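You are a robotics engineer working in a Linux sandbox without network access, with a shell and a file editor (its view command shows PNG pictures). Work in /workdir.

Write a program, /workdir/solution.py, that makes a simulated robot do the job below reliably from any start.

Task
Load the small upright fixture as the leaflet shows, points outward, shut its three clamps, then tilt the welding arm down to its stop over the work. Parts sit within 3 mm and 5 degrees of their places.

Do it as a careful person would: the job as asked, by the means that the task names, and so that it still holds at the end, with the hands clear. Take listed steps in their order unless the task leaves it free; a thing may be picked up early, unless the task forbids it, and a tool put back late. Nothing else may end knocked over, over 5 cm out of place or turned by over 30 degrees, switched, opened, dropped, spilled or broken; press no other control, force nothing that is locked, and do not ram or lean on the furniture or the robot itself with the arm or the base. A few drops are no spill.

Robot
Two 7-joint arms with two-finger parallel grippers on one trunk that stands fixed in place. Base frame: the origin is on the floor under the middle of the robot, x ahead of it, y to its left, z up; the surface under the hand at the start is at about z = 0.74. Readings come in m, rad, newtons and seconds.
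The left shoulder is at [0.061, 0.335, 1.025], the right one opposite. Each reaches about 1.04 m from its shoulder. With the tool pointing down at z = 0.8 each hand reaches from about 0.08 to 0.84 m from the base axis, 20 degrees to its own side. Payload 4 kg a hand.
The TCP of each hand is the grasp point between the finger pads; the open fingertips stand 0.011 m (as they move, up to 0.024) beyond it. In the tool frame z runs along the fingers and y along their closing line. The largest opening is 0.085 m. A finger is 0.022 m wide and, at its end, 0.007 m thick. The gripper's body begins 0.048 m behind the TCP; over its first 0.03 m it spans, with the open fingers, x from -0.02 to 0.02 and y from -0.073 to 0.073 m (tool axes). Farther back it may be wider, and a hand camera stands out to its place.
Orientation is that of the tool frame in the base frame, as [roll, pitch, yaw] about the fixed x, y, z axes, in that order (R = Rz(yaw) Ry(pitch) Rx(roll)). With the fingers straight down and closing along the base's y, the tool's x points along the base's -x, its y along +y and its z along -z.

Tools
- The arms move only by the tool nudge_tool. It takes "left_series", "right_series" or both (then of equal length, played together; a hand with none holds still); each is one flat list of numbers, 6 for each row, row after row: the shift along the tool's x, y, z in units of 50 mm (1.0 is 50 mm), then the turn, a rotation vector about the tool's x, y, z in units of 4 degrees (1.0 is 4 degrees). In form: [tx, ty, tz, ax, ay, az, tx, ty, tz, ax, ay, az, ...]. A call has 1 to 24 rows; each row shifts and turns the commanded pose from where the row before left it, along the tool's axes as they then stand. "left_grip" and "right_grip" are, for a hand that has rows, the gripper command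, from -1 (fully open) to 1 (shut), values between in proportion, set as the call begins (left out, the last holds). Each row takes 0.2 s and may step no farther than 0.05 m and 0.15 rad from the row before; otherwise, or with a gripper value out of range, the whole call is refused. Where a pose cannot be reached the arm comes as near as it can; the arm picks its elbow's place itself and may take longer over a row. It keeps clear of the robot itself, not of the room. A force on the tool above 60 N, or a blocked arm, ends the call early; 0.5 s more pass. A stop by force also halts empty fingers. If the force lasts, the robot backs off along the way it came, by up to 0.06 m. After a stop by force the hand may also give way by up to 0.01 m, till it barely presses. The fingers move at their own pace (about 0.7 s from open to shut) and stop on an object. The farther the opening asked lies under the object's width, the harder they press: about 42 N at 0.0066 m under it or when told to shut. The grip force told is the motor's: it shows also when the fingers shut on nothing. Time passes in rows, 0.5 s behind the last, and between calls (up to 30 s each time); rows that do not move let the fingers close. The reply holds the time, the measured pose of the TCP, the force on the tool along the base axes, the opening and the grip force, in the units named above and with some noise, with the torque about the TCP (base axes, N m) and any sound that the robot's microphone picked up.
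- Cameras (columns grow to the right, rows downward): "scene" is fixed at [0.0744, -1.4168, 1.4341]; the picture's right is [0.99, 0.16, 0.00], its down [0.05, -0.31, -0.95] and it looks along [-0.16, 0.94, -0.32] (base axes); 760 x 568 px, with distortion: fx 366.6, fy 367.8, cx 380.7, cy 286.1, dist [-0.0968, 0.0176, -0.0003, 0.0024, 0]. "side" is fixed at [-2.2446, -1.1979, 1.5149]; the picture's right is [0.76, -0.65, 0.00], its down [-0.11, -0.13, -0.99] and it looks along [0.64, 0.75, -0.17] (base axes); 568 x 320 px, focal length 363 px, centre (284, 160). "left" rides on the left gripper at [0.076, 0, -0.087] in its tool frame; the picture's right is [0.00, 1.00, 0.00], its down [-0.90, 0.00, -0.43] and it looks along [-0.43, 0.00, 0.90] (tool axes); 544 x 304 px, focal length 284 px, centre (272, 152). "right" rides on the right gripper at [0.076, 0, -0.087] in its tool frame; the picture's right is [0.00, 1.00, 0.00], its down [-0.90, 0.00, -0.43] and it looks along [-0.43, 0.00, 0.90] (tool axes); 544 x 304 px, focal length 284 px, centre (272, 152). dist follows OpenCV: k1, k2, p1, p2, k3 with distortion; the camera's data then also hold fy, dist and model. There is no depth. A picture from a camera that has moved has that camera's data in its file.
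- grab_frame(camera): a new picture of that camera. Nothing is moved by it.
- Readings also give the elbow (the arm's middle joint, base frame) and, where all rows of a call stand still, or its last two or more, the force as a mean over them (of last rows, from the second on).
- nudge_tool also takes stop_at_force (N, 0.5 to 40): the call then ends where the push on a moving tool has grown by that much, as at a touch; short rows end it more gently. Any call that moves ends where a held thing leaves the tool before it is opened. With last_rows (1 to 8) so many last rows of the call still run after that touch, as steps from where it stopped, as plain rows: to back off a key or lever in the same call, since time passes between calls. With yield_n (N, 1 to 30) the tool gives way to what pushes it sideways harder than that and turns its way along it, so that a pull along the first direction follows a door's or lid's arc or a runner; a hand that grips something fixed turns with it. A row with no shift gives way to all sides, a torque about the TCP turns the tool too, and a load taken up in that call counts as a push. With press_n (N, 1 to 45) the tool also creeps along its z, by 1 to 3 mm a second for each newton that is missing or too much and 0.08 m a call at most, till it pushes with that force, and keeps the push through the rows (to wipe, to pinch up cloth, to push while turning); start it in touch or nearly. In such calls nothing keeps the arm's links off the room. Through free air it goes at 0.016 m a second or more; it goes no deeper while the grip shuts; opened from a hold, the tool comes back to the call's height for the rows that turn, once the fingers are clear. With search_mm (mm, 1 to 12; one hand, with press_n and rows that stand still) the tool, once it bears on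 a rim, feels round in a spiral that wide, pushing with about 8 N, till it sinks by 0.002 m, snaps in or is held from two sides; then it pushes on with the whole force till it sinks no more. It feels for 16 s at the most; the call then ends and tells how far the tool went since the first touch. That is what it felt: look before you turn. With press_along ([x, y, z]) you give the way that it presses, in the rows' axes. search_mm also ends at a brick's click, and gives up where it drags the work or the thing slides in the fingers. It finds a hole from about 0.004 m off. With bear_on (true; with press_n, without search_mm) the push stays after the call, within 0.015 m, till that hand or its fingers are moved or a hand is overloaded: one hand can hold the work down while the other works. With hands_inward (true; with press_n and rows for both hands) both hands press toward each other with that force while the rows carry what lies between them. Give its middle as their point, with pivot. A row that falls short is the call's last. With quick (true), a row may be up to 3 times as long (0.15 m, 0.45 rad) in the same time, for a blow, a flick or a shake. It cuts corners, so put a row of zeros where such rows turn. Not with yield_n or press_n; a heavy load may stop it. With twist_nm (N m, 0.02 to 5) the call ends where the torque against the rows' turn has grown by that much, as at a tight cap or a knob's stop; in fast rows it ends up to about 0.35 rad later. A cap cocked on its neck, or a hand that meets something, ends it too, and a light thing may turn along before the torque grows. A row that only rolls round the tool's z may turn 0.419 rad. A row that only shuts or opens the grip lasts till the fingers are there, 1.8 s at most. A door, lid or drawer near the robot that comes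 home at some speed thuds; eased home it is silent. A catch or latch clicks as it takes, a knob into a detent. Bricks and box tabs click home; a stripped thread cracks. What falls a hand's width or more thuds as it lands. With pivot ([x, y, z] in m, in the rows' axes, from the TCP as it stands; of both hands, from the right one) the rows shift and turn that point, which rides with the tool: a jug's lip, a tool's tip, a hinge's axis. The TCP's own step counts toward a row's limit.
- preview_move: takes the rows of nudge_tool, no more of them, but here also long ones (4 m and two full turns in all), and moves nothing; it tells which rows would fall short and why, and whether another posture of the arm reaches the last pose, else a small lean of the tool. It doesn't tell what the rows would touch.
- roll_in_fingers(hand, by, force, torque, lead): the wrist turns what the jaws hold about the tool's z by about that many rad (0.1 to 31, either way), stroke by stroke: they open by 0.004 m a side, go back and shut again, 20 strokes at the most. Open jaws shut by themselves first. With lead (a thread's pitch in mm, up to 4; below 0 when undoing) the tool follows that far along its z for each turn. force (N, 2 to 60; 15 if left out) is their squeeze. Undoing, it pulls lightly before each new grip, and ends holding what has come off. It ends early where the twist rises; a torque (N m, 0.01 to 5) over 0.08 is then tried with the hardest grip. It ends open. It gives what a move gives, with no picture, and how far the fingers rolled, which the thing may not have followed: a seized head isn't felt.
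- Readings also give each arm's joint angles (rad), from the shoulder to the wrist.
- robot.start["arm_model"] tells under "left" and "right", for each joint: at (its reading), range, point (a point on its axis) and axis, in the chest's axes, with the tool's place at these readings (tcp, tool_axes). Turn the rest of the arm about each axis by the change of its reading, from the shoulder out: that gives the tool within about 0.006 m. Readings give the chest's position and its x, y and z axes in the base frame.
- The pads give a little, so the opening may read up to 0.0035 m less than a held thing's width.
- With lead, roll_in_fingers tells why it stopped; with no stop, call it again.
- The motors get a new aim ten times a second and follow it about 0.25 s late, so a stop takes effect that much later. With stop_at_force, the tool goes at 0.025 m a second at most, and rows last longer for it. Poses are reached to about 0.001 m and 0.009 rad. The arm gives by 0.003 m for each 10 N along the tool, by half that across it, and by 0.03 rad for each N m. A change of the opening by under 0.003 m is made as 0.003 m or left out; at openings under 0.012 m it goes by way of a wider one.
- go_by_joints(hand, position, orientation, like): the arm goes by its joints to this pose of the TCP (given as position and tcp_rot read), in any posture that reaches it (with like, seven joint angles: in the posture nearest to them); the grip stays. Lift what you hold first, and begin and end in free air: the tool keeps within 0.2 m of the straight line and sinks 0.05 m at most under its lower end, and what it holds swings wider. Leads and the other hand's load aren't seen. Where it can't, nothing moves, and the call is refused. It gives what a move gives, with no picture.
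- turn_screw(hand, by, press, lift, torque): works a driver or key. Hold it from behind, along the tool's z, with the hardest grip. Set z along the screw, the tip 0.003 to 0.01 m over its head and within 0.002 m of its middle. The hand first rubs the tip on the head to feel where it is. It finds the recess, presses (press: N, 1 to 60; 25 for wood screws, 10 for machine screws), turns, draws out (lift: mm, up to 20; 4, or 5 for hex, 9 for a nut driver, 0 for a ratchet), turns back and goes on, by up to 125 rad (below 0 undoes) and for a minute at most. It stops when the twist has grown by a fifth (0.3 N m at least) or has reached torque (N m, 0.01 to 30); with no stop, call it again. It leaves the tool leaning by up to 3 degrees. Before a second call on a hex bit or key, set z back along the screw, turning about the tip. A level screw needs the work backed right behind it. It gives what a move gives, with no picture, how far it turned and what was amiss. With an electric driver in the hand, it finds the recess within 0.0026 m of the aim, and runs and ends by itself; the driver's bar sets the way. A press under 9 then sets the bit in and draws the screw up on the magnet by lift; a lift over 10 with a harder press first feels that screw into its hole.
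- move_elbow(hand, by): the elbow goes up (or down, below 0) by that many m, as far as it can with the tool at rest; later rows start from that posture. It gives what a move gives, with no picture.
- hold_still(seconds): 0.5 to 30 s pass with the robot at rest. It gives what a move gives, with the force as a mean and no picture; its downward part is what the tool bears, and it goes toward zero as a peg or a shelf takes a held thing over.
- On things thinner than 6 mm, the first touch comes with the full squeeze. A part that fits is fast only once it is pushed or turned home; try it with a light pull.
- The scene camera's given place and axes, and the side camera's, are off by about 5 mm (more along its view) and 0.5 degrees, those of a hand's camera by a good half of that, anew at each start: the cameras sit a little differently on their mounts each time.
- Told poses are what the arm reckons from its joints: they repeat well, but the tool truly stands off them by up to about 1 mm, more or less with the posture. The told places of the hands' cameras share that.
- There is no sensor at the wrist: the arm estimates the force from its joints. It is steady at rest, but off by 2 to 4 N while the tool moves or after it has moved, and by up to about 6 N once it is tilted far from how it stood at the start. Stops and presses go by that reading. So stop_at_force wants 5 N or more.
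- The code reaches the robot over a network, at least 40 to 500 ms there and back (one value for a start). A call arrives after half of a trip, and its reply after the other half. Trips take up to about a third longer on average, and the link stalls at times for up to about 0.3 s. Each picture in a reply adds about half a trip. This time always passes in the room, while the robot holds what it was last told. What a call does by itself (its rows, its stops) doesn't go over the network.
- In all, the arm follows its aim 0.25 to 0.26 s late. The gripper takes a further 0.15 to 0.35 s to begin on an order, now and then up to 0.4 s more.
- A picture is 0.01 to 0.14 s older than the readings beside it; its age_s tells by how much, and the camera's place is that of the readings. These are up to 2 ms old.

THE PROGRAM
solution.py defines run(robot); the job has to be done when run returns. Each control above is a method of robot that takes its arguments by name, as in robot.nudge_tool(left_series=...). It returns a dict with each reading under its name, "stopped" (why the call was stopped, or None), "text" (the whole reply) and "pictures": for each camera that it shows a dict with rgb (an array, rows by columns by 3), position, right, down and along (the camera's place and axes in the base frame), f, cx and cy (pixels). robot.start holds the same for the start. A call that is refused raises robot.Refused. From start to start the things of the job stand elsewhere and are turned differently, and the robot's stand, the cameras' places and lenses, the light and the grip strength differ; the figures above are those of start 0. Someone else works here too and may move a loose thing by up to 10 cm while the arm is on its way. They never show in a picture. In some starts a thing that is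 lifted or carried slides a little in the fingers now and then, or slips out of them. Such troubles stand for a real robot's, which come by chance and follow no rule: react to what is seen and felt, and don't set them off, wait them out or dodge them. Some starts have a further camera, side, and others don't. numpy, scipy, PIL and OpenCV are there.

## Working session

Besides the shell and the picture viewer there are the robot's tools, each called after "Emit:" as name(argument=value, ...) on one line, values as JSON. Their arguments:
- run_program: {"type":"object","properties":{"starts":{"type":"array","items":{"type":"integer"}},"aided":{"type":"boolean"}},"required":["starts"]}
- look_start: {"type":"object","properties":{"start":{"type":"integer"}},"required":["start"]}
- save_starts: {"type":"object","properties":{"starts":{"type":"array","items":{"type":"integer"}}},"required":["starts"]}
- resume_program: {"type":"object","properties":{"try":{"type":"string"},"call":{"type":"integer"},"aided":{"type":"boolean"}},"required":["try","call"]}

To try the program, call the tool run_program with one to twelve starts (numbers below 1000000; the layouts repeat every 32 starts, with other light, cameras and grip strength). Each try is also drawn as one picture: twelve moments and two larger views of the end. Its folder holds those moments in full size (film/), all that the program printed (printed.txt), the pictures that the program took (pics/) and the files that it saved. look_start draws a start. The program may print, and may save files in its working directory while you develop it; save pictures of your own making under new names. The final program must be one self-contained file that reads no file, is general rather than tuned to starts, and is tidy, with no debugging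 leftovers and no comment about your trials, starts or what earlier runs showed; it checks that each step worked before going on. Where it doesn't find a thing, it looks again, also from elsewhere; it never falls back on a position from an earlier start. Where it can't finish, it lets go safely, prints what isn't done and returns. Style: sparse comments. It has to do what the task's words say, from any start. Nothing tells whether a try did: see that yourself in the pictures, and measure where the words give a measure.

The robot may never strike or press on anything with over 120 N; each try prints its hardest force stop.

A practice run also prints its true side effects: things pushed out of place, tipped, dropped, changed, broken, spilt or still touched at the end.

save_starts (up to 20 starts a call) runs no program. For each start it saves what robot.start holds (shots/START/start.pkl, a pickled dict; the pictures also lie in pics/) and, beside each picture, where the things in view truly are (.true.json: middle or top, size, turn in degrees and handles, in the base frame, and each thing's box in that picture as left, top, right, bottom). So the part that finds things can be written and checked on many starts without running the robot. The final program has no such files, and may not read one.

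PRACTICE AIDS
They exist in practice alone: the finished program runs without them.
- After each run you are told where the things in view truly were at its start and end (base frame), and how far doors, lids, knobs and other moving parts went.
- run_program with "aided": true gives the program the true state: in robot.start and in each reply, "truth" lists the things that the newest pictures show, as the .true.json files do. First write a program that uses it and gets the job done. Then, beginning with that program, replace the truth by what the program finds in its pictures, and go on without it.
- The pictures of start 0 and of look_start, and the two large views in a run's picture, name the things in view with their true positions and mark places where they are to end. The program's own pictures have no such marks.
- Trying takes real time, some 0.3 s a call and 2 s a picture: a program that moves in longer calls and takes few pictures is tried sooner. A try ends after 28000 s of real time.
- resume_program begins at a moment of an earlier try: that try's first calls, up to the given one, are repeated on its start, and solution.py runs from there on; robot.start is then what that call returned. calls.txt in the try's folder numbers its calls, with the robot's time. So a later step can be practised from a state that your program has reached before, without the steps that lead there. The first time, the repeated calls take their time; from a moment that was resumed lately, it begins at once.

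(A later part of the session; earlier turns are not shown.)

Emit:
run_program(starts=[66,47,69,70,71,72,73,74,75,76,77,78], aided=true)

```text
start 66: the program ran to its end; ended at 1066 s after 512 calls; force stops 0; side effects: none; picture: runs/019_start66/film.png
truly, at the start (base frame, m): spigot foot middle [0.658, -0.472, 0.751], turned 41.0 degrees; pointed upright middle [0.624, -0.187, 0.752], turned -95.0 degrees; spigot foot middle [0.493, -0.618, 0.751], turned -136.0 degrees; pointed upright middle [0.55, -0.114, 0.752], turned -99.0 degrees; short cross tube middle [0.431, -0.392, 0.75], turned 92.0 degrees; left fixture clamp lever middle [0.495, -0.261, 0.892], turned to 98.0 degrees (shut 0.0, open 98.0); left fixture clamp plunger middle [0.536, -0.277, 0.892], slid to 0.0121 (shut -0.001, open 0.014); right fixture clamp lever middle [0.496, -0.529, 0.892], turned to 98.0 degrees (shut 0.0, open 98.0); clamp bridge middle [0.515, -0.012, 0.748], turned -90.0 degrees; middle fixture clamp lever middle [0.476, -0.395, 0.862], turned to 98.0 degrees (shut 0.0, open 98.0); clamp bridge middle [0.515, 0.045, 0.748], turned -90.0 degrees; star nut middle [0.635, -0.02, 0.751], turned -90.0 degrees; star nut middle [0.635, 0.045, 0.751], turned -90.0 degrees; right fixture clamp plunger middle [0.536, -0.512, 0.892], slid to 0.0121 (shut -0.001, open 0.014); welding arm middle [0.659, -0.387, 0.932], turned to 0.0 degrees (shut 0.0, open 50.0)
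truly, at the end (base frame, m): spigot foot middle [0.535, -0.47, 0.781], turned -90.0 degrees; pointed upright middle [0.534, -0.47, 0.868], turned 90.0 degrees; spigot foot middle [0.535, -0.319, 0.781], turned -180.0 degrees; pointed upright middle [0.534, -0.319, 0.869], turned -90.0 degrees; short cross tube middle [0.532, -0.395, 0.82], turned 90.0 degrees; right fixture clamp lever middle [0.521, -0.581, 0.892], turned to -0.0 degrees (shut 0.0, open 98.0)
truly, parts that move: left fixture clamp lever turns from 0 (shut) to 98 (open) degrees: 98 at the start, -0 to 98 on the way, -0 at the end; left fixture clamp plunger slides from -1 (shut) to 14 (open) mm: 12.1 at the start, 0 to 12.1 on the way, 0 at the end; right fixture clamp lever turns from 0 (shut) to 98 (open) degrees: 98 at the start, -0 to 98 on the way, -0 at the end; middle fixture clamp lever turns from 0 (shut) to 98 (open) degrees: 98 at the start, -0 to 98 on the way, -0 at the end; right fixture clamp plunger slides from -1 (shut) to 14 (open) mm: 12.1 at the start, 0 to 12.1 on the way, 0 at the end; welding arm turns from 0 (shut) to 50 (open) degrees: 0 at the start, 0 to 50 on the way, 50 at the end; middle fixture clamp plunger slides from -1 (shut) to 14 (open) mm: 12.1 at the start, 0 to 12.1 on the way, 0 at the end
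load the left foot: the foot slipped out
load the right upright: the upright slipped out
The fixture is loaded and clamped, the welding arm is down.

start 47: the program ran to its end; ended at 896 s after 387 calls; force stops 0; side effects: none; picture: runs/019_start47/film.png
truly, at the start (base frame, m): spigot foot middle [0.33, -0.252, 0.751], turned 68.0 degrees; pointed upright middle [0.422, 0.071, 0.752], turned -79.0 degrees; spigot foot middle [0.346, -0.363, 0.751], turned -150.0 degrees; pointed upright middle [0.499, 0.168, 0.752], turned -101.0 degrees; short cross tube middle [0.326, -0.093, 0.75], turned 72.0 degrees; left fixture clamp plunger middle [0.436, -0.027, 0.892], slid to 0.0121 (shut -0.001, open 0.014); welding arm middle [0.559, -0.137, 0.932], turned to 0.0 degrees (shut 0.0, open 50.0); left fixture clamp lever middle [0.395, -0.011, 0.892], turned to 98.0 degrees (shut 0.0, open 98.0); right fixture clamp lever middle [0.395, -0.279, 0.892], turned to 98.0 degrees (shut 0.0, open 98.0); right fixture clamp plunger middle [0.436, -0.262, 0.892], slid to 0.0121 (shut -0.001, open 0.014); middle fixture clamp lever middle [0.376, -0.145, 0.862], turned to 98.0 degrees (shut 0.0, open 98.0); leaflet middle [0.794, -0.145, 1.013], turned -90.0 degrees; middle fixture clamp plunger middle [0.392, -0.145, 0.822], slid to 0.0121 (shut -0.001, open 0.014); star nut middle [0.535, 0.23, 0.751], turned -90.0 degrees; clamp bridge middle [0.415, 0.238, 0.748], turned -90.0 degrees; star nut middle [0.535, 0.295, 0.751], turned -90.0 degrees
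truly, at the end (base frame, m): spigot foot middle [0.435, -0.22, 0.781], turned 90.0 degrees; pointed upright middle [0.435, -0.22, 0.869], turned 90.0 degrees; spigot foot middle [0.435, -0.069, 0.781], turned -90.0 degrees; pointed upright middle [0.435, -0.07, 0.869], turned -90.0 degrees; short cross tube middle [0.432, -0.144, 0.82], turned 90.0 degrees; locating peg middle [0.355, 0.685, 0.772], turned -90.0 degrees
truly, parts that move: left fixture clamp plunger slides from -1 (shut) to 14 (open) mm: 12.1 at the start, 0 to 12.1 on the way, 0 at the end; welding arm turns from 0 (shut) to 50 (open) degrees: 0 at the start, 0 to 50 on the way, 50 at the end; left fixture clamp lever turns from 0 (shut) to 98 (open) degrees: 98 at the start, -0 to 98 on the way, -0 at the end; right fixture clamp lever turns from 0 (shut) to 98 (open) degrees: 98 at the start, -0 to 98 on the way, -0 at the end; right fixture clamp plunger slides from -1 (shut) to 14 (open) mm: 12.1 at the start, 0 to 12.1 on the way, 0 at the end; middle fixture clamp lever turns from 0 (shut) to 98 (open) degrees: 98 at the start, -0 to 98 on the way, -0 at the end; middle fixture clamp plunger slides from -1 (shut) to 14 (open) mm: 12.1 at the start, 0 to 12.1 on the way, 0 at the end
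The fixture is loaded and clamped, the welding arm is down.

start 69: the program ran to its end; ended at 1215 s after 471 calls; force stops 0; side effects: layup nut1 tipped; stand post0 on the floor; layup nut1 was pushed out of place; picture: runs/019_start69/film.png
truly, at the start (base frame, m): spigot foot middle [0.377, -0.251, 0.751], turned -27.0 degrees; pointed upright middle [0.497, 0.128, 0.752], turned -90.0 degrees; spigot foot middle [0.675, -0.32, 0.751], turned -111.0 degrees; pointed upright middle [0.439, 0.215, 0.752], turned -92.0 degrees; short cross tube middle [0.381, -0.011, 0.75], turned -99.0 degrees; right fixture clamp lever middle [0.445, -0.229, 0.892], turned to 98.0 degrees (shut 0.0, open 98.0); right fixture clamp plunger middle [0.486, -0.213, 0.892], slid to 0.0121 (shut -0.001, open 0.014); left fixture clamp lever middle [0.445, 0.039, 0.892], turned to 98.0 degrees (shut 0.0, open 98.0); left fixture clamp plunger middle [0.486, 0.023, 0.892], slid to 0.0121 (shut -0.001, open 0.014); middle fixture clamp lever middle [0.426, -0.095, 0.862], turned to 98.0 degrees (shut 0.0, open 98.0); welding arm middle [0.609, -0.087, 0.932], turned to 0.0 degrees (shut 0.0, open 50.0); middle fixture clamp plunger middle [0.442, -0.095, 0.822], slid to 0.0121 (shut -0.001, open 0.014); clamp bridge middle [0.465, 0.288, 0.748], turned -90.0 degrees; star nut middle [0.585, 0.28, 0.751], turned -90.0 degrees; clamp bridge middle [0.465, 0.345, 0.748], turned -90.0 degrees; star nut middle [0.585, 0.345, 0.751], turned -90.0 degrees
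truly, at the end (base frame, m): spigot foot middle [0.485, -0.17, 0.781], turned 0.0 degrees; pointed upright middle [0.615, -0.09, 0.012], turned -38.0 degrees; spigot foot middle [0.485, -0.02, 0.781], turned 0.0 degrees; pointed upright middle [0.485, -0.171, 0.868], turned 90.0 degrees; short cross tube middle [0.377, -0.013, 0.75], turned -97.0 degrees
truly, parts that move: right fixture clamp lever turns from 0 (shut) to 98 (open) degrees: 98 at the start, 98 to 98 on the way, 98 at the end; right fixture clamp plunger slides from -1 (shut) to 14 (open) mm: 12.1 at the start, 12.1 to 12.1 on the way, 12.1 at the end; left fixture clamp lever turns from 0 (shut) to 98 (open) degrees: 98 at the start, 98 to 98 on the way, 98 at the end; left fixture clamp plunger slides from -1 (shut) to 14 (open) mm: 12.1 at the start, 12.1 to 12.1 on the way, 12.1 at the end; middle fixture clamp lever turns from 0 (shut) to 98 (open) degrees: 98 at the start, 98 to 98 on the way, 98 at the end; welding arm turns from 0 (shut) to 50 (open) degrees: 0 at the start, 0 to 0 on the way, 0 at the end; middle fixture clamp plunger slides from -1 (shut) to 14 (open) mm: 12.1 at the start, 12.1 to 12.1 on the way, 12.1 at the end
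load the left foot: the foot slipped out
load the right upright: the upright slipped out
load the right upright: the upright slipped out
load the left upright: the upright is not where it was
the upright was not found
Not done: find the upright, load the left upright, load the cross tube, check the loaded parts, shut the left clamp, shut the right clamp, shut the middle clamp, check the clamped parts, tilt the welding arm.

start 70: the program ran to its end; ended at 897 s after 410 calls; force stops 0; side effects: none; picture: runs/019_start70/film.png
truly, at the start (base frame, m): spigot foot middle [0.622, -0.158, 0.751], turned 115.0 degrees; pointed upright middle [0.48, 0.215, 0.752], turned -99.0 degrees; spigot foot middle [0.385, -0.1, 0.751], turned 46.0 degrees; pointed upright middle [0.453, 0.319, 0.752], turned -104.0 degrees; short cross tube middle [0.387, 0.097, 0.75], turned 127.0 degrees; right fixture clamp plunger middle [0.486, -0.112, 0.892], slid to 0.0121 (shut -0.001, open 0.014); right fixture clamp lever middle [0.445, -0.129, 0.892], turned to 98.0 degrees (shut 0.0, open 98.0); welding arm middle [0.609, 0.013, 0.932], turned to 0.0 degrees (shut 0.0, open 50.0); middle fixture clamp lever middle [0.426, 0.005, 0.862], turned to 98.0 degrees (shut 0.0, open 98.0); left fixture clamp lever middle [0.445, 0.139, 0.892], turned to 98.0 degrees (shut 0.0, open 98.0); left fixture clamp plunger middle [0.486, 0.123, 0.892], slid to 0.0121 (shut -0.001, open 0.014); middle fixture clamp plunger middle [0.442, 0.005, 0.822], slid to 0.0121 (shut -0.001, open 0.014); leaflet middle [0.844, 0.005, 1.013], turned -90.0 degrees; clamp bridge middle [0.465, 0.388, 0.748], turned -90.0 degrees
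truly, at the end (base frame, m): spigot foot middle [0.485, 0.081, 0.781], turned -180.0 degrees; pointed upright middle [0.484, -0.07, 0.869], turned 90.0 degrees; spigot foot middle [0.485, -0.07, 0.781], turned 0.0 degrees; pointed upright middle [0.485, 0.08, 0.869], turned -90.0 degrees; short cross tube middle [0.482, 0.005, 0.82], turned 90.0 degrees
truly, parts that move: right fixture clamp plunger slides from -1 (shut) to 14 (open) mm: 12.1 at the start, 0 to 12.1 on the way, 0 at the end; right fixture clamp lever turns from 0 (shut) to 98 (open) degrees: 98 at the start, -0 to 98 on the way, -0 at the end; welding arm turns from 0 (shut) to 50 (open) degrees: 0 at the start, 0 to 50 on the way, 50 at the end; middle fixture clamp lever turns from 0 (shut) to 98 (open) degrees: 98 at the start, -0 to 98 on the way, -0 at the end; left fixture clamp lever turns from 0 (shut) to 98 (open) degrees: 98 at the start, -0 to 98 on the way, -0 at the end; left fixture clamp plunger slides from -1 (shut) to 14 (open) mm: 12.1 at the start, 0 to 12.1 on the way, 0 at the end; middle fixture clamp plunger slides from -1 (shut) to 14 (open) mm: 12.1 at the start, 0 to 12.1 on the way, 0 at the end
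The fixture is loaded and clamped, the welding arm is down.

start 71: the program ran to its end; ended at 782 s after 361 calls; force stops 0; side effects: none; picture: runs/019_start71/film.png
truly, at the start (base frame, m): spigot foot middle [0.264, -0.021, 0.751], turned -35.0 degrees; pointed upright middle [0.349, 0.196, 0.752], turned -92.0 degrees; spigot foot middle [0.3, -0.126, 0.751], turned -163.0 degrees; pointed upright middle [0.395, 0.26, 0.752], turned -100.0 degrees; short cross tube middle [0.282, 0.089, 0.75], turned 60.0 degrees; welding arm middle [0.509, -0.037, 0.932], turned to 0.0 degrees (shut 0.0, open 50.0); right fixture clamp plunger middle [0.386, -0.162, 0.892], slid to 0.0121 (shut -0.001, open 0.014); right fixture clamp lever middle [0.345, -0.179, 0.892], turned to 98.0 degrees (shut 0.0, open 98.0); left fixture clamp plunger middle [0.386, 0.073, 0.892], slid to 0.0121 (shut -0.001, open 0.014); middle fixture clamp lever middle [0.326, -0.045, 0.862], turned to 98.0 degrees (shut 0.0, open 98.0); left fixture clamp lever middle [0.345, 0.089, 0.892], turned to 98.0 degrees (shut 0.0, open 98.0); middle fixture clamp plunger middle [0.342, -0.045, 0.822], slid to 0.0121 (shut -0.001, open 0.014); clamp bridge middle [0.365, 0.338, 0.748], turned -90.0 degrees; star nut middle [0.485, 0.33, 0.751], turned -90.0 degrees; leaflet middle [0.744, -0.045, 1.013], turned -90.0 degrees; clamp bridge middle [0.365, 0.395, 0.748], turned -90.0 degrees
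truly, at the end (base frame, m): spigot foot middle [0.385, 0.03, 0.781], turned -90.0 degrees; pointed upright middle [0.384, -0.12, 0.869], turned 90.0 degrees; spigot foot middle [0.385, -0.12, 0.781], turned -180.0 degrees; pointed upright middle [0.385, 0.03, 0.868], turned -90.0 degrees; short cross tube middle [0.382, -0.045, 0.82], turned 90.0 degrees
truly, parts that move: welding arm turns from 0 (shut) to 50 (open) degrees: 0 at the start, 0 to 50 on the way, 50 at the end; right fixture clamp plunger slides from -1 (shut) to 14 (open) mm: 12.1 at the start, 0 to 12.1 on the way, 0 at the end; right fixture clamp lever turns from 0 (shut) to 98 (open) degrees: 98 at the start, -0 to 98 on the way, -0 at the end; left fixture clamp plunger slides from -1 (shut) to 14 (open) mm: 12.1 at the start, 0 to 12.1 on the way, 0 at the end; middle fixture clamp lever turns from 0 (shut) to 98 (open) degrees: 98 at the start, -0 to 98 on the way, -0 at the end; left fixture clamp lever turns from 0 (shut) to 98 (open) degrees: 98 at the start, -0 to 98 on the way, -0 at the end; middle fixture clamp plunger slides from -1 (shut) to 14 (open) mm: 12.1 at the start, 0 to 12.1 on the way, 0 at the end
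The fixture is loaded and clamped, the welding arm is down.

start 72: the program ran to its end; ended at 1088 s after 471 calls; force stops 0; side effects: none; picture: runs/019_start72/film.png
truly, at the start (base frame, m): spigot foot middle [0.284, -0.188, 0.751], turned -113.0 degrees; pointed upright middle [0.658, 0.086, 0.752], turned -140.0 degrees; spigot foot middle [0.416, -0.284, 0.751], turned 38.0 degrees; pointed upright middle [0.814, 0.048, 0.752], turned -123.0 degrees; short cross tube middle [0.441, -0.011, 0.75], turned -122.0 degrees; left fixture clamp lever middle [0.59, 0.031, 0.892], turned to 98.0 degrees (shut 0.0, open 98.0); right fixture clamp plunger middle [0.441, -0.176, 0.892], slid to 0.0121 (shut -0.001, open 0.014); right fixture clamp lever middle [0.4, -0.159, 0.892], turned to 98.0 degrees (shut 0.0, open 98.0); middle fixture clamp lever middle [0.482, -0.05, 0.862], turned to 98.0 degrees (shut 0.0, open 98.0); welding arm middle [0.617, -0.174, 0.932], turned to 0.0 degrees (shut 0.0, open 50.0); middle fixture clamp plunger middle [0.493, -0.062, 0.822], slid to 0.0121 (shut -0.001, open 0.014); leaflet middle [0.777, -0.346, 1.013], turned -135.0 degrees
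truly, at the end (base frame, m): spigot foot middle [0.577, -0.039, 0.781], turned -45.0 degrees; pointed upright middle [0.47, -0.145, 0.868], turned 45.0 degrees; spigot foot middle [0.47, -0.145, 0.781], turned 45.0 degrees; pointed upright middle [0.577, -0.039, 0.869], turned -135.0 degrees; short cross tube middle [0.521, -0.09, 0.82], turned -135.0 degrees
truly, parts that move: left fixture clamp lever turns from 0 (shut) to 98 (open) degrees: 98 at the start, -0 to 98 on the way, -0 at the end; right fixture clamp plunger slides from -1 (shut) to 14 (open) mm: 12.1 at the start, 0 to 12.1 on the way, 0 at the end; right fixture clamp lever turns from 0 (shut) to 98 (open) degrees: 98 at the start, -0 to 98 on the way, -0 at the end; middle fixture clamp lever turns from 0 (shut) to 98 (open) degrees: 98 at the start, -0 to 98 on the way, -0 at the end; welding arm turns from 0 (shut) to 50 (open) degrees: 0 at the start, 0 to 50 on the way, 50 at the end; middle fixture clamp plunger slides from -1 (shut) to 14 (open) mm: 12.1 at the start, 0 to 12.1 on the way, 0 at the end; left fixture clamp plunger slides from -1 (shut) to 14 (open) mm: 12.1 at the start, 0 to 12.1 on the way, 0 at the end
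The fixture is loaded and clamped, the welding arm is down.

start 73: the program ran to its end; ended at 904 s after 378 calls; force stops 0; side effects: none; picture: runs/019_start73/film.png
truly, at the start (base frame, m): spigot foot middle [0.586, -0.287, 0.751], turned -175.0 degrees; pointed upright middle [0.694, 0.131, 0.752], turned -126.0 degrees; spigot foot middle [0.471, -0.089, 0.751], turned -172.0 degrees; pointed upright middle [0.6, 0.242, 0.752], turned -85.0 degrees; short cross tube middle [0.515, 0.035, 0.75], turned -96.0 degrees; right fixture clamp lever middle [0.545, -0.179, 0.892], turned to 98.0 degrees (shut 0.0, open 98.0); right fixture clamp plunger middle [0.586, -0.162, 0.892], slid to 0.0121 (shut -0.001, open 0.014); middle fixture clamp lever middle [0.526, -0.045, 0.862], turned to 98.0 degrees (shut 0.0, open 98.0); left fixture clamp lever middle [0.545, 0.089, 0.892], turned to 98.0 degrees (shut 0.0, open 98.0); middle fixture clamp plunger middle [0.542, -0.045, 0.822], slid to 0.0121 (shut -0.001, open 0.014); left fixture clamp plunger middle [0.586, 0.073, 0.892], slid to 0.0121 (shut -0.001, open 0.014); welding arm middle [0.709, -0.037, 0.932], turned to 0.0 degrees (shut 0.0, open 50.0); clamp bridge middle [0.565, 0.338, 0.748], turned -90.0 degrees; clamp bridge middle [0.565, 0.395, 0.748], turned -90.0 degrees
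truly, at the end (base frame, m): pointed upright middle [0.585, -0.12, 0.869], turned 90.0 degrees; spigot foot middle [0.585, -0.12, 0.781], turned -180.0 degrees; pointed upright middle [0.585, 0.031, 0.869], turned -90.0 degrees; short cross tube middle [0.582, -0.044, 0.82], turned -90.0 degrees
truly, parts that move: right fixture clamp lever turns from 0 (shut) to 98 (open) degrees: 98 at the start, -0 to 98 on the way, -0 at the end; right fixture clamp plunger slides from -1 (shut) to 14 (open) mm: 12.1 at the start, 0 to 12.1 on the way, 0 at the end; middle fixture clamp lever turns from 0 (shut) to 98 (open) degrees: 98 at the start, -0 to 98 on the way, -0 at the end; left fixture clamp lever turns from 0 (shut) to 98 (open) degrees: 98 at the start, -0 to 98 on the way, -0 at the end; middle fixture clamp plunger slides from -1 (shut) to 14 (open) mm: 12.1 at the start, 0 to 12.2 on the way, 0 at the end; left fixture clamp plunger slides from -1 (shut) to 14 (open) mm: 12.1 at the start, 0 to 12.1 on the way, 0 at the end; welding arm turns from 0 (shut) to 50 (open) degrees: 0 at the start, 0 to 50 on the way, 50 at the end
The fixture is loaded and clamped, the welding arm is down.

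start 74: the program ran to its end; ended at 926 s after 421 calls; force stops 0; side effects: none; picture: runs/019_start74/film.png
truly, at the start (base frame, m): spigot foot middle [0.719, -0.169, 0.751], turned -80.0 degrees; pointed upright middle [0.552, 0.189, 0.752], turned -83.0 degrees; spigot foot middle [0.513, -0.278, 0.751], turned -100.0 degrees; pointed upright middle [0.49, 0.268, 0.752], turned -79.0 degrees; short cross tube middle [0.445, -0.114, 0.75], turned -71.0 degrees; left fixture clamp lever middle [0.495, 0.089, 0.892], turned to 98.0 degrees (shut 0.0, open 98.0); left fixture clamp plunger middle [0.536, 0.073, 0.892], slid to 0.0121 (shut -0.001, open 0.014); right fixture clamp lever middle [0.495, -0.179, 0.892], turned to 98.0 degrees (shut 0.0, open 98.0); right fixture clamp plunger middle [0.536, -0.162, 0.892], slid to 0.0121 (shut -0.001, open 0.014); middle fixture clamp lever middle [0.476, -0.045, 0.862], turned to 98.0 degrees (shut 0.0, open 98.0); welding arm middle [0.659, -0.037, 0.932], turned to 0.0 degrees (shut 0.0, open 50.0); middle fixture clamp plunger middle [0.492, -0.045, 0.822], slid to 0.0121 (shut -0.001, open 0.014); clamp bridge middle [0.515, 0.338, 0.748], turned -90.0 degrees; clamp bridge middle [0.515, 0.395, 0.748], turned -90.0 degrees; star nut middle [0.635, 0.33, 0.751], turned -90.0 degrees; star nut middle [0.635, 0.395, 0.751], turned -90.0 degrees
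truly, at the end (base frame, m): spigot foot middle [0.535, 0.031, 0.781], turned -90.0 degrees; pointed upright middle [0.535, -0.12, 0.869], turned 91.0 degrees; spigot foot middle [0.535, -0.12, 0.781], turned -90.0 degrees; pointed upright middle [0.535, 0.031, 0.869], turned -90.0 degrees; short cross tube middle [0.532, -0.044, 0.82], turned -90.0 degrees
truly, parts that move: left fixture clamp lever turns from 0 (shut) to 98 (open) degrees: 98 at the start, -0 to 98 on the way, -0 at the end; left fixture clamp plunger slides from -1 (shut) to 14 (open) mm: 12.1 at the start, 0 to 12.1 on the way, 0 at the end; right fixture clamp lever turns from 0 (shut) to 98 (open) degrees: 98 at the start, -0 to 98 on the way, -0 at the end; right fixture clamp plunger slides from -1 (shut) to 14 (open) mm: 12.1 at the start, 0 to 12.1 on the way, 0 at the end; middle fixture clamp lever turns from 0 (shut) to 98 (open) degrees: 98 at the start, -0 to 98 on the way, -0 at the end; welding arm turns from 0 (shut) to 50 (open) degrees: 0 at the start, 0 to 50 on the way, 50 at the end; middle fixture clamp plunger slides from -1 (shut) to 14 (open) mm: 12.1 at the start, 0 to 12.2 on the way, 0 at the end
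The fixture is loaded and clamped, the welding arm is down.

start 75: the program ran to its end; ended at 1131 s after 522 calls; force stops 0; side effects: none; picture: runs/019_start75/film.png
truly, at the start (base frame, m): spigot foot middle [0.491, -0.139, 0.751], turned -8.0 degrees; pointed upright middle [0.39, 0.179, 0.752], turned -80.0 degrees; spigot foot middle [0.499, -0.272, 0.751], turned -71.0 degrees; pointed upright middle [0.466, 0.269, 0.752], turned -82.0 degrees; short cross tube middle [0.283, 0.031, 0.75], turned -62.0 degrees; left fixture clamp plunger middle [0.386, 0.073, 0.892], slid to 0.0121 (shut -0.001, open 0.014); left fixture clamp lever middle [0.345, 0.089, 0.892], turned to 98.0 degrees (shut 0.0, open 98.0); right fixture clamp plunger middle [0.386, -0.163, 0.892], slid to 0.0121 (shut -0.001, open 0.014); right fixture clamp lever middle [0.345, -0.179, 0.892], turned to 98.0 degrees (shut 0.0, open 98.0); welding arm middle [0.509, -0.037, 0.932], turned to 0.0 degrees (shut 0.0, open 50.0); middle fixture clamp lever middle [0.326, -0.045, 0.862], turned to 98.0 degrees (shut 0.0, open 98.0); middle fixture clamp plunger middle [0.342, -0.045, 0.822], slid to 0.0121 (shut -0.001, open 0.014); leaflet middle [0.744, -0.045, 1.013], turned -90.0 degrees; star nut middle [0.485, 0.33, 0.751], turned -90.0 degrees; clamp bridge middle [0.365, 0.338, 0.748], turned -90.0 degrees; star nut middle [0.485, 0.395, 0.751], turned -90.0 degrees
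truly, at the end (base frame, m): spigot foot middle [0.385, 0.03, 0.781], turned -90.0 degrees; pointed upright middle [0.384, -0.12, 0.869], turned 90.0 degrees; spigot foot middle [0.385, -0.12, 0.781], turned -90.0 degrees; pointed upright middle [0.384, 0.03, 0.869], turned -90.0 degrees; short cross tube middle [0.382, -0.044, 0.82], turned -90.0 degrees; locating peg middle [0.305, 0.785, 0.772], turned -90.0 degrees
truly, parts that move: left fixture clamp plunger slides from -1 (shut) to 14 (open) mm: 12.1 at the start, 0 to 12.1 on the way, 0 at the end; left fixture clamp lever turns from 0 (shut) to 98 (open) degrees: 98 at the start, -0 to 98 on the way, -0 at the end; right fixture clamp plunger slides from -1 (shut) to 14 (open) mm: 12.1 at the start, 0 to 12.1 on the way, 0 at the end; right fixture clamp lever turns from 0 (shut) to 98 (open) degrees: 98 at the start, -0 to 98 on the way, -0 at the end; welding arm turns from 0 (shut) to 50 (open) degrees: 0 at the start, 0 to 50 on the way, 50 at the end; middle fixture clamp lever turns from 0 (shut) to 98 (open) degrees: 98 at the start, -0 to 98 on the way, -0 at the end; middle fixture clamp plunger slides from -1 (shut) to 14 (open) mm: 12.1 at the start, 0 to 12.2 on the way, 0 at the end
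load the right foot: the foot slipped out
load the left foot: the foot slipped out
The fixture is loaded and clamped, the welding arm is down.

start 76: the program ran to its end; ended at 790 s after 366 calls; force stops 0; side effects: none; picture: runs/019_start76/film.png
truly, at the start (base frame, m): spigot foot middle [0.336, -0.132, 0.751], turned 35.0 degrees; pointed upright middle [0.511, 0.222, 0.752], turned -104.0 degrees; spigot foot middle [0.472, -0.239, 0.751], turned -12.0 degrees; pointed upright middle [0.422, 0.32, 0.752], turned -83.0 degrees; short cross tube middle [0.342, 0.129, 0.75], turned 81.0 degrees; right fixture clamp lever middle [0.395, -0.129, 0.892], turned to 98.0 degrees (shut 0.0, open 98.0); right fixture clamp plunger middle [0.436, -0.113, 0.892], slid to 0.0121 (shut -0.001, open 0.014); left fixture clamp lever middle [0.395, 0.139, 0.892], turned to 98.0 degrees (shut 0.0, open 98.0); left fixture clamp plunger middle [0.436, 0.123, 0.892], slid to 0.0121 (shut -0.001, open 0.014); welding arm middle [0.559, 0.013, 0.932], turned to 0.0 degrees (shut 0.0, open 50.0); middle fixture clamp lever middle [0.376, 0.005, 0.862], turned to 98.0 degrees (shut 0.0, open 98.0); middle fixture clamp plunger middle [0.392, 0.005, 0.822], slid to 0.0121 (shut -0.001, open 0.014); clamp bridge middle [0.415, 0.388, 0.748], turned -90.0 degrees; leaflet middle [0.794, 0.005, 1.013], turned -90.0 degrees; star nut middle [0.535, 0.38, 0.751], turned -90.0 degrees; clamp bridge middle [0.415, 0.445, 0.748], turned -90.0 degrees
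truly, at the end (base frame, m): spigot foot middle [0.435, -0.07, 0.781], turned 90.0 degrees; pointed upright middle [0.435, -0.07, 0.868], turned 90.0 degrees; spigot foot middle [0.435, 0.08, 0.781], turned 0.0 degrees; pointed upright middle [0.435, 0.08, 0.868], turned -90.0 degrees; short cross tube middle [0.432, 0.005, 0.82], turned 90.0 degrees
truly, parts that move: right fixture clamp lever turns from 0 (shut) to 98 (open) degrees: 98 at the start, -0 to 98 on the way, -0 at the end; right fixture clamp plunger slides from -1 (shut) to 14 (open) mm: 12.1 at the start, 0 to 12.1 on the way, 0 at the end; left fixture clamp lever turns from 0 (shut) to 98 (open) degrees: 98 at the start, -0 to 98 on the way, -0 at the end; left fixture clamp plunger slides from -1 (shut) to 14 (open) mm: 12.1 at the start, 0 to 12.1 on the way, 0 at the end; welding arm turns from 0 (shut) to 50 (open) degrees: 0 at the start, 0 to 50 on the way, 50 at the end; middle fixture clamp lever turns from 0 (shut) to 98 (open) degrees: 98 at the start, -0 to 98 on the way, -0 at the end; middle fixture clamp plunger slides from -1 (shut) to 14 (open) mm: 12.1 at the start, 0 to 12.1 on the way, 0 at the end
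The fixture is loaded and clamped, the welding arm is down.

start 77: the program ran to its end; ended at 812 s after 397 calls; force stops 0; side effects: none; picture: runs/019_start77/film.png
truly, at the start (base frame, m): spigot foot middle [0.325, -0.124, 0.751], turned 79.0 degrees; pointed upright middle [0.504, 0.179, 0.752], turned -93.0 degrees; spigot foot middle [0.374, -0.26, 0.751], turned -85.0 degrees; pointed upright middle [0.466, 0.234, 0.752], turned -92.0 degrees; short cross tube middle [0.341, 0.083, 0.75], turned -108.0 degrees; right fixture clamp plunger middle [0.436, -0.162, 0.892], slid to 0.0121 (shut -0.001, open 0.014); right fixture clamp lever middle [0.395, -0.179, 0.892], turned to 98.0 degrees (shut 0.0, open 98.0); welding arm middle [0.559, -0.037, 0.932], turned to 0.0 degrees (shut 0.0, open 50.0); middle fixture clamp lever middle [0.376, -0.045, 0.862], turned to 98.0 degrees (shut 0.0, open 98.0); left fixture clamp lever middle [0.395, 0.089, 0.892], turned to 98.0 degrees (shut 0.0, open 98.0); left fixture clamp plunger middle [0.436, 0.073, 0.892], slid to 0.0121 (shut -0.001, open 0.014); middle fixture clamp plunger middle [0.392, -0.045, 0.822], slid to 0.0121 (shut -0.001, open 0.014); leaflet middle [0.783, -0.048, 1.013], turned -91.0 degrees; clamp bridge middle [0.415, 0.338, 0.748], turned -90.0 degrees; star nut middle [0.535, 0.33, 0.751], turned -90.0 degrees
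truly, at the end (base frame, m): spigot foot middle [0.435, -0.12, 0.781], turned -180.0 degrees; pointed upright middle [0.434, -0.12, 0.869], turned 90.0 degrees; spigot foot middle [0.434, 0.031, 0.781], turned -180.0 degrees; pointed upright middle [0.434, 0.03, 0.868], turned -90.0 degrees; short cross tube middle [0.432, -0.046, 0.82], turned -90.0 degrees
truly, parts that move: right fixture clamp plunger slides from -1 (shut) to 14 (open) mm: 12.1 at the start, 0 to 12.1 on the way, 0 at the end; right fixture clamp lever turns from 0 (shut) to 98 (open) degrees: 98 at the start, -0 to 98 on the way, -0 at the end; welding arm turns from 0 (shut) to 50 (open) degrees: 0 at the start, 0 to 50 on the way, 50 at the end; middle fixture clamp lever turns from 0 (shut) to 98 (open) degrees: 98 at the start, -0 to 98 on the way, -0 at the end; left fixture clamp lever turns from 0 (shut) to 98 (open) degrees: 98 at the start, -0 to 98 on the way, -0 at the end; left fixture clamp plunger slides from -1 (shut) to 14 (open) mm: 12.1 at the start, 0 to 12.1 on the way, 0 at the end; middle fixture clamp plunger slides from -1 (shut) to 14 (open) mm: 12.1 at the start, 0 to 12.2 on the way, 0 at the end
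The fixture is loaded and clamped, the welding arm is down.

start 78: the program ran to its end; ended at 889 s after 415 calls; force stops 0; side effects: none; picture: runs/019_start78/film.png
truly, at the start (base frame, m): spigot foot middle [0.51, -0.276, 0.751], turned -16.0 degrees; pointed upright middle [0.543, 0.176, 0.752], turned -89.0 degrees; spigot foot middle [0.664, -0.108, 0.751], turned 6.0 degrees; pointed upright middle [0.564, 0.255, 0.752], turned -83.0 degrees; short cross tube middle [0.394, -0.251, 0.75], turned 92.0 degrees; left fixture clamp lever middle [0.445, 0.089, 0.892], turned to 98.0 degrees (shut 0.0, open 98.0); left fixture clamp plunger middle [0.486, 0.073, 0.892], slid to 0.0121 (shut -0.001, open 0.014); right fixture clamp lever middle [0.445, -0.179, 0.892], turned to 98.0 degrees (shut 0.0, open 98.0); right fixture clamp plunger middle [0.486, -0.163, 0.892], slid to 0.0121 (shut -0.001, open 0.014); middle fixture clamp lever middle [0.426, -0.045, 0.862], turned to 98.0 degrees (shut 0.0, open 98.0); welding arm middle [0.609, -0.037, 0.932], turned to 0.0 degrees (shut 0.0, open 50.0); middle fixture clamp plunger middle [0.442, -0.045, 0.822], slid to 0.0121 (shut -0.001, open 0.014); clamp bridge middle [0.465, 0.338, 0.748], turned -90.0 degrees; star nut middle [0.585, 0.33, 0.751], turned -90.0 degrees; clamp bridge middle [0.465, 0.395, 0.748], turned -90.0 degrees; star nut middle [0.585, 0.395, 0.751], turned -90.0 degrees
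truly, at the end (base frame, m): spigot foot middle [0.485, -0.12, 0.781], turned 0.0 degrees; pointed upright middle [0.484, -0.12, 0.869], turned 90.0 degrees; spigot foot middle [0.485, 0.03, 0.781], turned 0.0 degrees; pointed upright middle [0.484, 0.03, 0.869], turned -90.0 degrees; short cross tube middle [0.482, -0.045, 0.82], turned 90.0 degrees
truly, parts that move: left fixture clamp lever turns from 0 (shut) to 98 (open) degrees: 98 at the start, -0 to 98 on the way, -0 at the end; left fixture clamp plunger slides from -1 (shut) to 14 (open) mm: 12.1 at the start, 0 to 12.1 on the way, 0 at the end; right fixture clamp lever turns from 0 (shut) to 98 (open) degrees: 98 at the start, -0 to 98 on the way, -0 at the end; right fixture clamp plunger slides from -1 (shut) to 14 (open) mm: 12.1 at the start, 0 to 12.1 on the way, 0 at the end; middle fixture clamp lever turns from 0 (shut) to 98 (open) degrees: 98 at the start, -0 to 98 on the way, -0 at the end; welding arm turns from 0 (shut) to 50 (open) degrees: 0 at the start, 0 to 50 on the way, 50 at the end; middle fixture clamp plunger slides from -1 (shut) to 14 (open) mm: 12.1 at the start, 0 to 12.1 on the way, 0 at the end
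load the left foot: the foot is not where it was
The fixture is loaded and clamped, the welding arm is down.
```

```bash
cd /workdir; sed -e 's/  */ /g' runs/019_start69/log.txt | grep -v "searched\|trial\|route\|grab\|hold_\|register\|fits" | sed -n '/^PICK right upright/,$p' | grep -n "^P\|SETBACK\|thud\|^part\|^locate\|astray\|left the tool\|^slot\|clutter" | cut -c1-290 | head -70; grep clutter runs/019_start69/log.txt
```

```text
1:PICK right upright left None 0 [ 35.6 223.7 28.2] [-0. 27.9 0.1] [108. 244. 0.] [ -0. -0. -90.]
21:locate upright [ 0.13 -0.44 0.6 -0.21 -0.07 -0.07] 0.84 85 [25, 25, 20, 25, 19, 28, 24, 18, 19, 14, 15] 0.14 [-79.9 223.1 11.8] [-27.8 89.8 -27.5] ERR [ 0. 0.5 0.1 0.3 90. ]
28:locate upright [ 0.05 -0.38 2. -0.08 -0.02 -0.02] 0.97 25 [11, 11, 10, 10, 11, 10, 9, 12, 10, 12, 12] 0 [-77.9 222.7 11.8] [-30.3 89.8 -29.9] ERR [ 2. 0.3 0.1 0.4 90. ]
36:PUT right upright left None 0 [ 35.6 223.7 28.2] [-0. 27.9 0.1] [108. 244. 0.] [ -0. -0. -90.]
54:PICK right upright left right upright 0 [108.2 238.2 161.6] [-0. -0. 90.] [ -0.3 -75.9 34.8] [ -0. -0. 180.]
74:locate upright [-3.73 0.07 -0.01 0.02 -0.05 2.39] 0.72 56 [9, 11, 12, 13, 11, 0, 3, 0, 1, -8, -2] 0 [108.3 247.9 -0. ] [ 0. -0.1 -87.6] ERR [ 1.2 1. -0.1 2.4 0. ]
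79:locate upright [-0.62 -0.2 -0.03 0.05 -0.11 -1.91] 0.79 64 [18, 17, 6, 4, -3, -8, -1, 1, -3, -11, 4] 0 [108. 248.5 -0. ] [ 0.1 -0.2 -89.5] ERR [ 0.9 1.8 -0.1 0.5 0. ]
87:PUT right upright left right upright 0 [108.2 238.2 161.6] [-0. -0. 90.] [ -0.3 -75.9 34.8] [ -0. -0. 180.]
88: #215 t=502 cpu=49 nudge {'left_series': 5} -> [108.7 238.6 197.3] [ 0.1 -0.4 90. ] w=0.0 F=[-1.4 1.6 0.6] stopped in row 5 (left hand): the held thing left the tool; the commanded pose is now the LOAD [ 24.6 -100.9 97.6 64.4 80. ] ['stopped in row 5 (left hand): the held thing left the
89:SETBACK the upright slipped out
99:part upright [ 54.1 442.4 12.5] [90. -0. 11.4] ERR [ -0.8 1.3 0.5 -90.6 90. ]
102:PICK right upright left None 0 [-21.5 309.1 28.3] [-0. 28. -2.3] [-20. 276. 0.] [ -0. -0. -90.]
112:locate upright [ 0.14 -0.49 -1.87 -0.36 -0.08 -0.09] 0.8 85 [21, 23, 17, 25, 15, 22, 10, 18, 9, 18, 18] 0.14 [-139.4 313.3 12.1] [-40.4 89.8 -42.3] ERR [ 0.5 1.2 0.3 0.1 90. ]
117:locate upright [ 0.04 0.46 0. 0.15 -0.01 -0.03] 0.91 25 [10, 10, 10, 10, 10, 10, 10, 9, 8, 9, 11] 0 [-139.4 313.8 12. ] [-44.8 89.8 -46.9] ERR [ 0.5 1.4 0.3 -0.1 90. ]
125:PUT right upright left None 0 [-21.5 309.1 28.3] [-0. 28. -2.3] [-20. 276. 0.] [ -0. -0. -90.]
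144:PICK right upright left right upright 0 [-20.3 263.4 159.6] [ -0. -24. 90.] [ -0.3 -75.9 34.8] [ -0. -0. 180.]
150:locate upright [-2.53 -0.31 0. 0.02 -0.07 -0.98] 0.76 55 [14, 12, 5, 12, 2, 7, 14, 5, -3, -8, 14] 0 [-20.6 278.5 0. ] [ 0. -0.1 -91. ] ERR [ 0.3 0.6 -0.1 -1. 0. ]
155:locate upright [-0.78 0.18 0.05 0.06 0.02 -0.9 ] 0.64 70 [9, 10, 8, 3, 1, 5, 9, 6, 4, -14, 3] 0 [-20.4 279.3 0.1] [ 0.1 -0. -91.9] ERR [ 0.4 1.4 -0. -1.9 0. ]
163:locate upright [ 0.94 -1.38 0.64 -0.25 0.13 6.63] 0.77 159 [42, 41, 26, 38, 27, 42, 42, 41, 33, 34, 17] 0 [-21.9 278.4 0.7] [ -0.2 0.1 -85.3] ERR [-0.6 0.3 0.6 4.7 0. ]
166:PICK right upright left right upright 0 [-20.3 265.6 160.3] [ 0.2 -24.1 94.7] [ -0.3 -75.9 34.8] [ -0. -0. 180.]
172:locate upright [ 0.48 0.8 0.01 0.04 -0.02 -6.08] 0.72 56 [10, 9, 12, 12, 3, 11, -7, -1, 2, 7, 0] 0 [-21. 278. 0.7] [ -0.1 0. -91.3] ERR [ 0.2 -0.1 0.6 -1.3 0. ]
175:PICK right upright left right upright 0 [-20.9 265.2 160.3] [ 0.2 -24. 88.6] [ -0.3 -75.9 34.8] [ -0. -0. 180.]
178:locate upright [-0.38 0.05 -0.01 0.01 -0.02 0.02] 0.71 55 [11, 5, 9, 10, 1, -5, 11, 3, -3, -1, -6] 0 [-21. 278.3 0.7] [ -0.1 0. -91.3] ERR [ 0.3 0.3 0.6 -1.3 0. ]
183:locate upright [-0.56 0.46 -0.03 0.15 0.06 -1.1 ] 0.7 69 [10, 14, 4, 4, 3, 6, -1, 1, 10, -5, 3] 0 [-20.5 278.9 0.7] [ 0. 0.1 -92.4] ERR [ 0.5 0.8 0.6 -2.4 0. ]
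191:PUT right upright left right upright 0 [-20.9 265.2 160.3] [ 0.2 -24. 88.6] [ -0.3 -75.9 34.8] [ -0. -0. 180.]
192: #294 t=677 cpu=75 nudge {'left_series': 5} -> [-20.3 259.6 201.1] [ 0.4 -28.2 88.3] w=4.8 F=[-2.2 1.49 5.7 ] stopped in row 5 (left hand): the held thing left the tool; the commanded pose is now the LOAD [ 5.7 -8.1 41.2 0.5 3. ] ['stopped in row 5 (left hand): the held thing left the 
193:SETBACK the upright slipped out
208: astray [('[-20.3 284. 0.9] [ 0. 0.2 -87.3]', 0.81)] [32, 32, 24, 21, 20, 20, 20, 20, 20, 18, 17, 17]
209:part upright [-20.3 284. 0.9] [ 0. 0.2 -87.3] ERR [0.7 0.7 0.8 2.7 0. ]
217:locate upright [ 0.01 -0.46 -0.36 -0.23 -0.1 0.09] 0.77 159 [42, 42, 38, 34, 34, 26, 40, 40, 42, 42, 29] 0 [-20.8 284. 0.5] [ -0.2 0.1 -87.2] ERR [0.6 0.8 0.4 2.8 0. ]
220:PICK right upright right right upright 0 [-19.9 277.7 162.1] [ 0.2 -0.1 92.8] [ -0.3 -75.9 34.8] [ -0. -0. 180.]
240:locate upright [ 0.28 1.13 0.01 0.06 -0.03 -4.13] 0.77 53 [11, 11, 14, 12, 3, 14, 2, 3, 4, 11, 8] 0 [-19.7 283.8 0.5] [ -0.2 0.1 -91.3] ERR [ 1.6 0.7 0.4 -1.3 0. ]
245:locate upright [ 0.19 -0.23 -0.06 0. -0.05 0.86] 0.81 64 [19, 20, -3, 7, 5, 15, -9, 4, -3, -4, -8] 0 [-19.9 283.6 0.5] [ -0.2 0. -90.5] ERR [ 1.4 0.6 0.4 -0.5 0. ]
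253:PUT right upright right right upright 0 [-19.9 277.7 162.1] [ 0.2 -0.1 92.8] [ -0.3 -75.9 34.8] [ -0. -0. 180.]
278:locate upright [-0.34 0.05 0. -0.02 0.2 0.02] 0.79 29 [9, 11, 6, 8, 10, 5, 8, 7, 7, 7, 10] 0 [ 0.2 -75.8 34.8] [ -0. 0.2 -180. ] ERR [-0.2 0.2 -1.3 0. 0. ]
279:slot right upright [-0.16 -0.65 -0. ] 0.20116651023872562
282:PICK left upright left None 0 [ 77. 328.6 28.5] [ 0. 28. -78.6] [-52. 260. 0.] [-0. -0. 0.]
287:locate upright [ 0.95 -0.09 0.32 -0.06 -0.12 0.01] 0.55 85 [3, 5, -6, -4, 2, 5, 4, 3, 4, -5, 2] 0.15 [ 55.1 442.3 12.4] [89.9 -0. 11.2] ERR [ 0. 1.1 0.5 -90.8 90. ]
292:locate upright [ 1.57 -0.01 0.01 0.03 -0.57 -0.01] 0.83 25 [7, 8, 7, 6, 7, 7, 8, 8, 8, 6, 8] 0 [ 56.7 442.6 12.4] [90. -0. 10.7] ERR [ 0.7 1.2 0.5 -91.3 90. ]
300:PUT left upright left None 0 [ 77. 328.6 28.5] [ 0. 28. -78.6] [-52. 260. 0.] [-0. -0. 0.]
314: #391 t=919 cpu=105 nudge {'left_series': 5, 'left_grip': 0.08235294117647063} -> [-52.1 276.6 115.9] [ 1.1 -60.7 -90.8] w=39.6 F=[-3.9 0.69 1.7 ] ['heard: thud, thud, thud']
318:PICK left upright left left upright 0 [-58. 259.9 161.6] [-0. -0. 0.] [-0.3 75.9 34.8] [-0. -0. 0.]
324:locate upright [ 0. -2. 0. 0. 0. 94.] 0.0 41 [-27, -20, -20, -20, -20, -20, -28, -20, -20, -21, -28] 0 [-52. 257.9 0. ] [-0. -0. 94.] ERR [-52. 333.9 -36.1 4. 0. ]
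325:SETBACK the upright is not where it was
333: astray [('[-12.7 73.2 34.8] [ -0.1 -1.2 -79.4]', 0.54)] [1, 0, 0, -1, -2, -2, -3, -3, -3, -5, -6, -7]
340: astray [('[-11. 62.4 34.9] [-0.4 1.8 97.5]', 0.37)] [-4, -5, -5, -6, -7, -8, -8, -8, -8, -9, -9, -9]
349: astray [('[-12.6 69.5 34.9] [ -0.2 2.7 -94.4]', 0.16)] [-2, -2, -2, -2, -2, -3, -3, -3, -7, -7, -8, -9]
clutter [(array([411., 119.]), array([25., 11.])), (array([ 410., -116.]), array([26., 12.])), (array([367., 440.]), array([20., 33.])), (array([303., 448.]), array([24., 29.])), (array([101., 443.]), array([15., 15.])), (array([ 93., 379.]), array([7., 7.])), (array([-21., 437.]), array([15., 57.])), (array([-20., 381.]), array([13., 58.]))]
```

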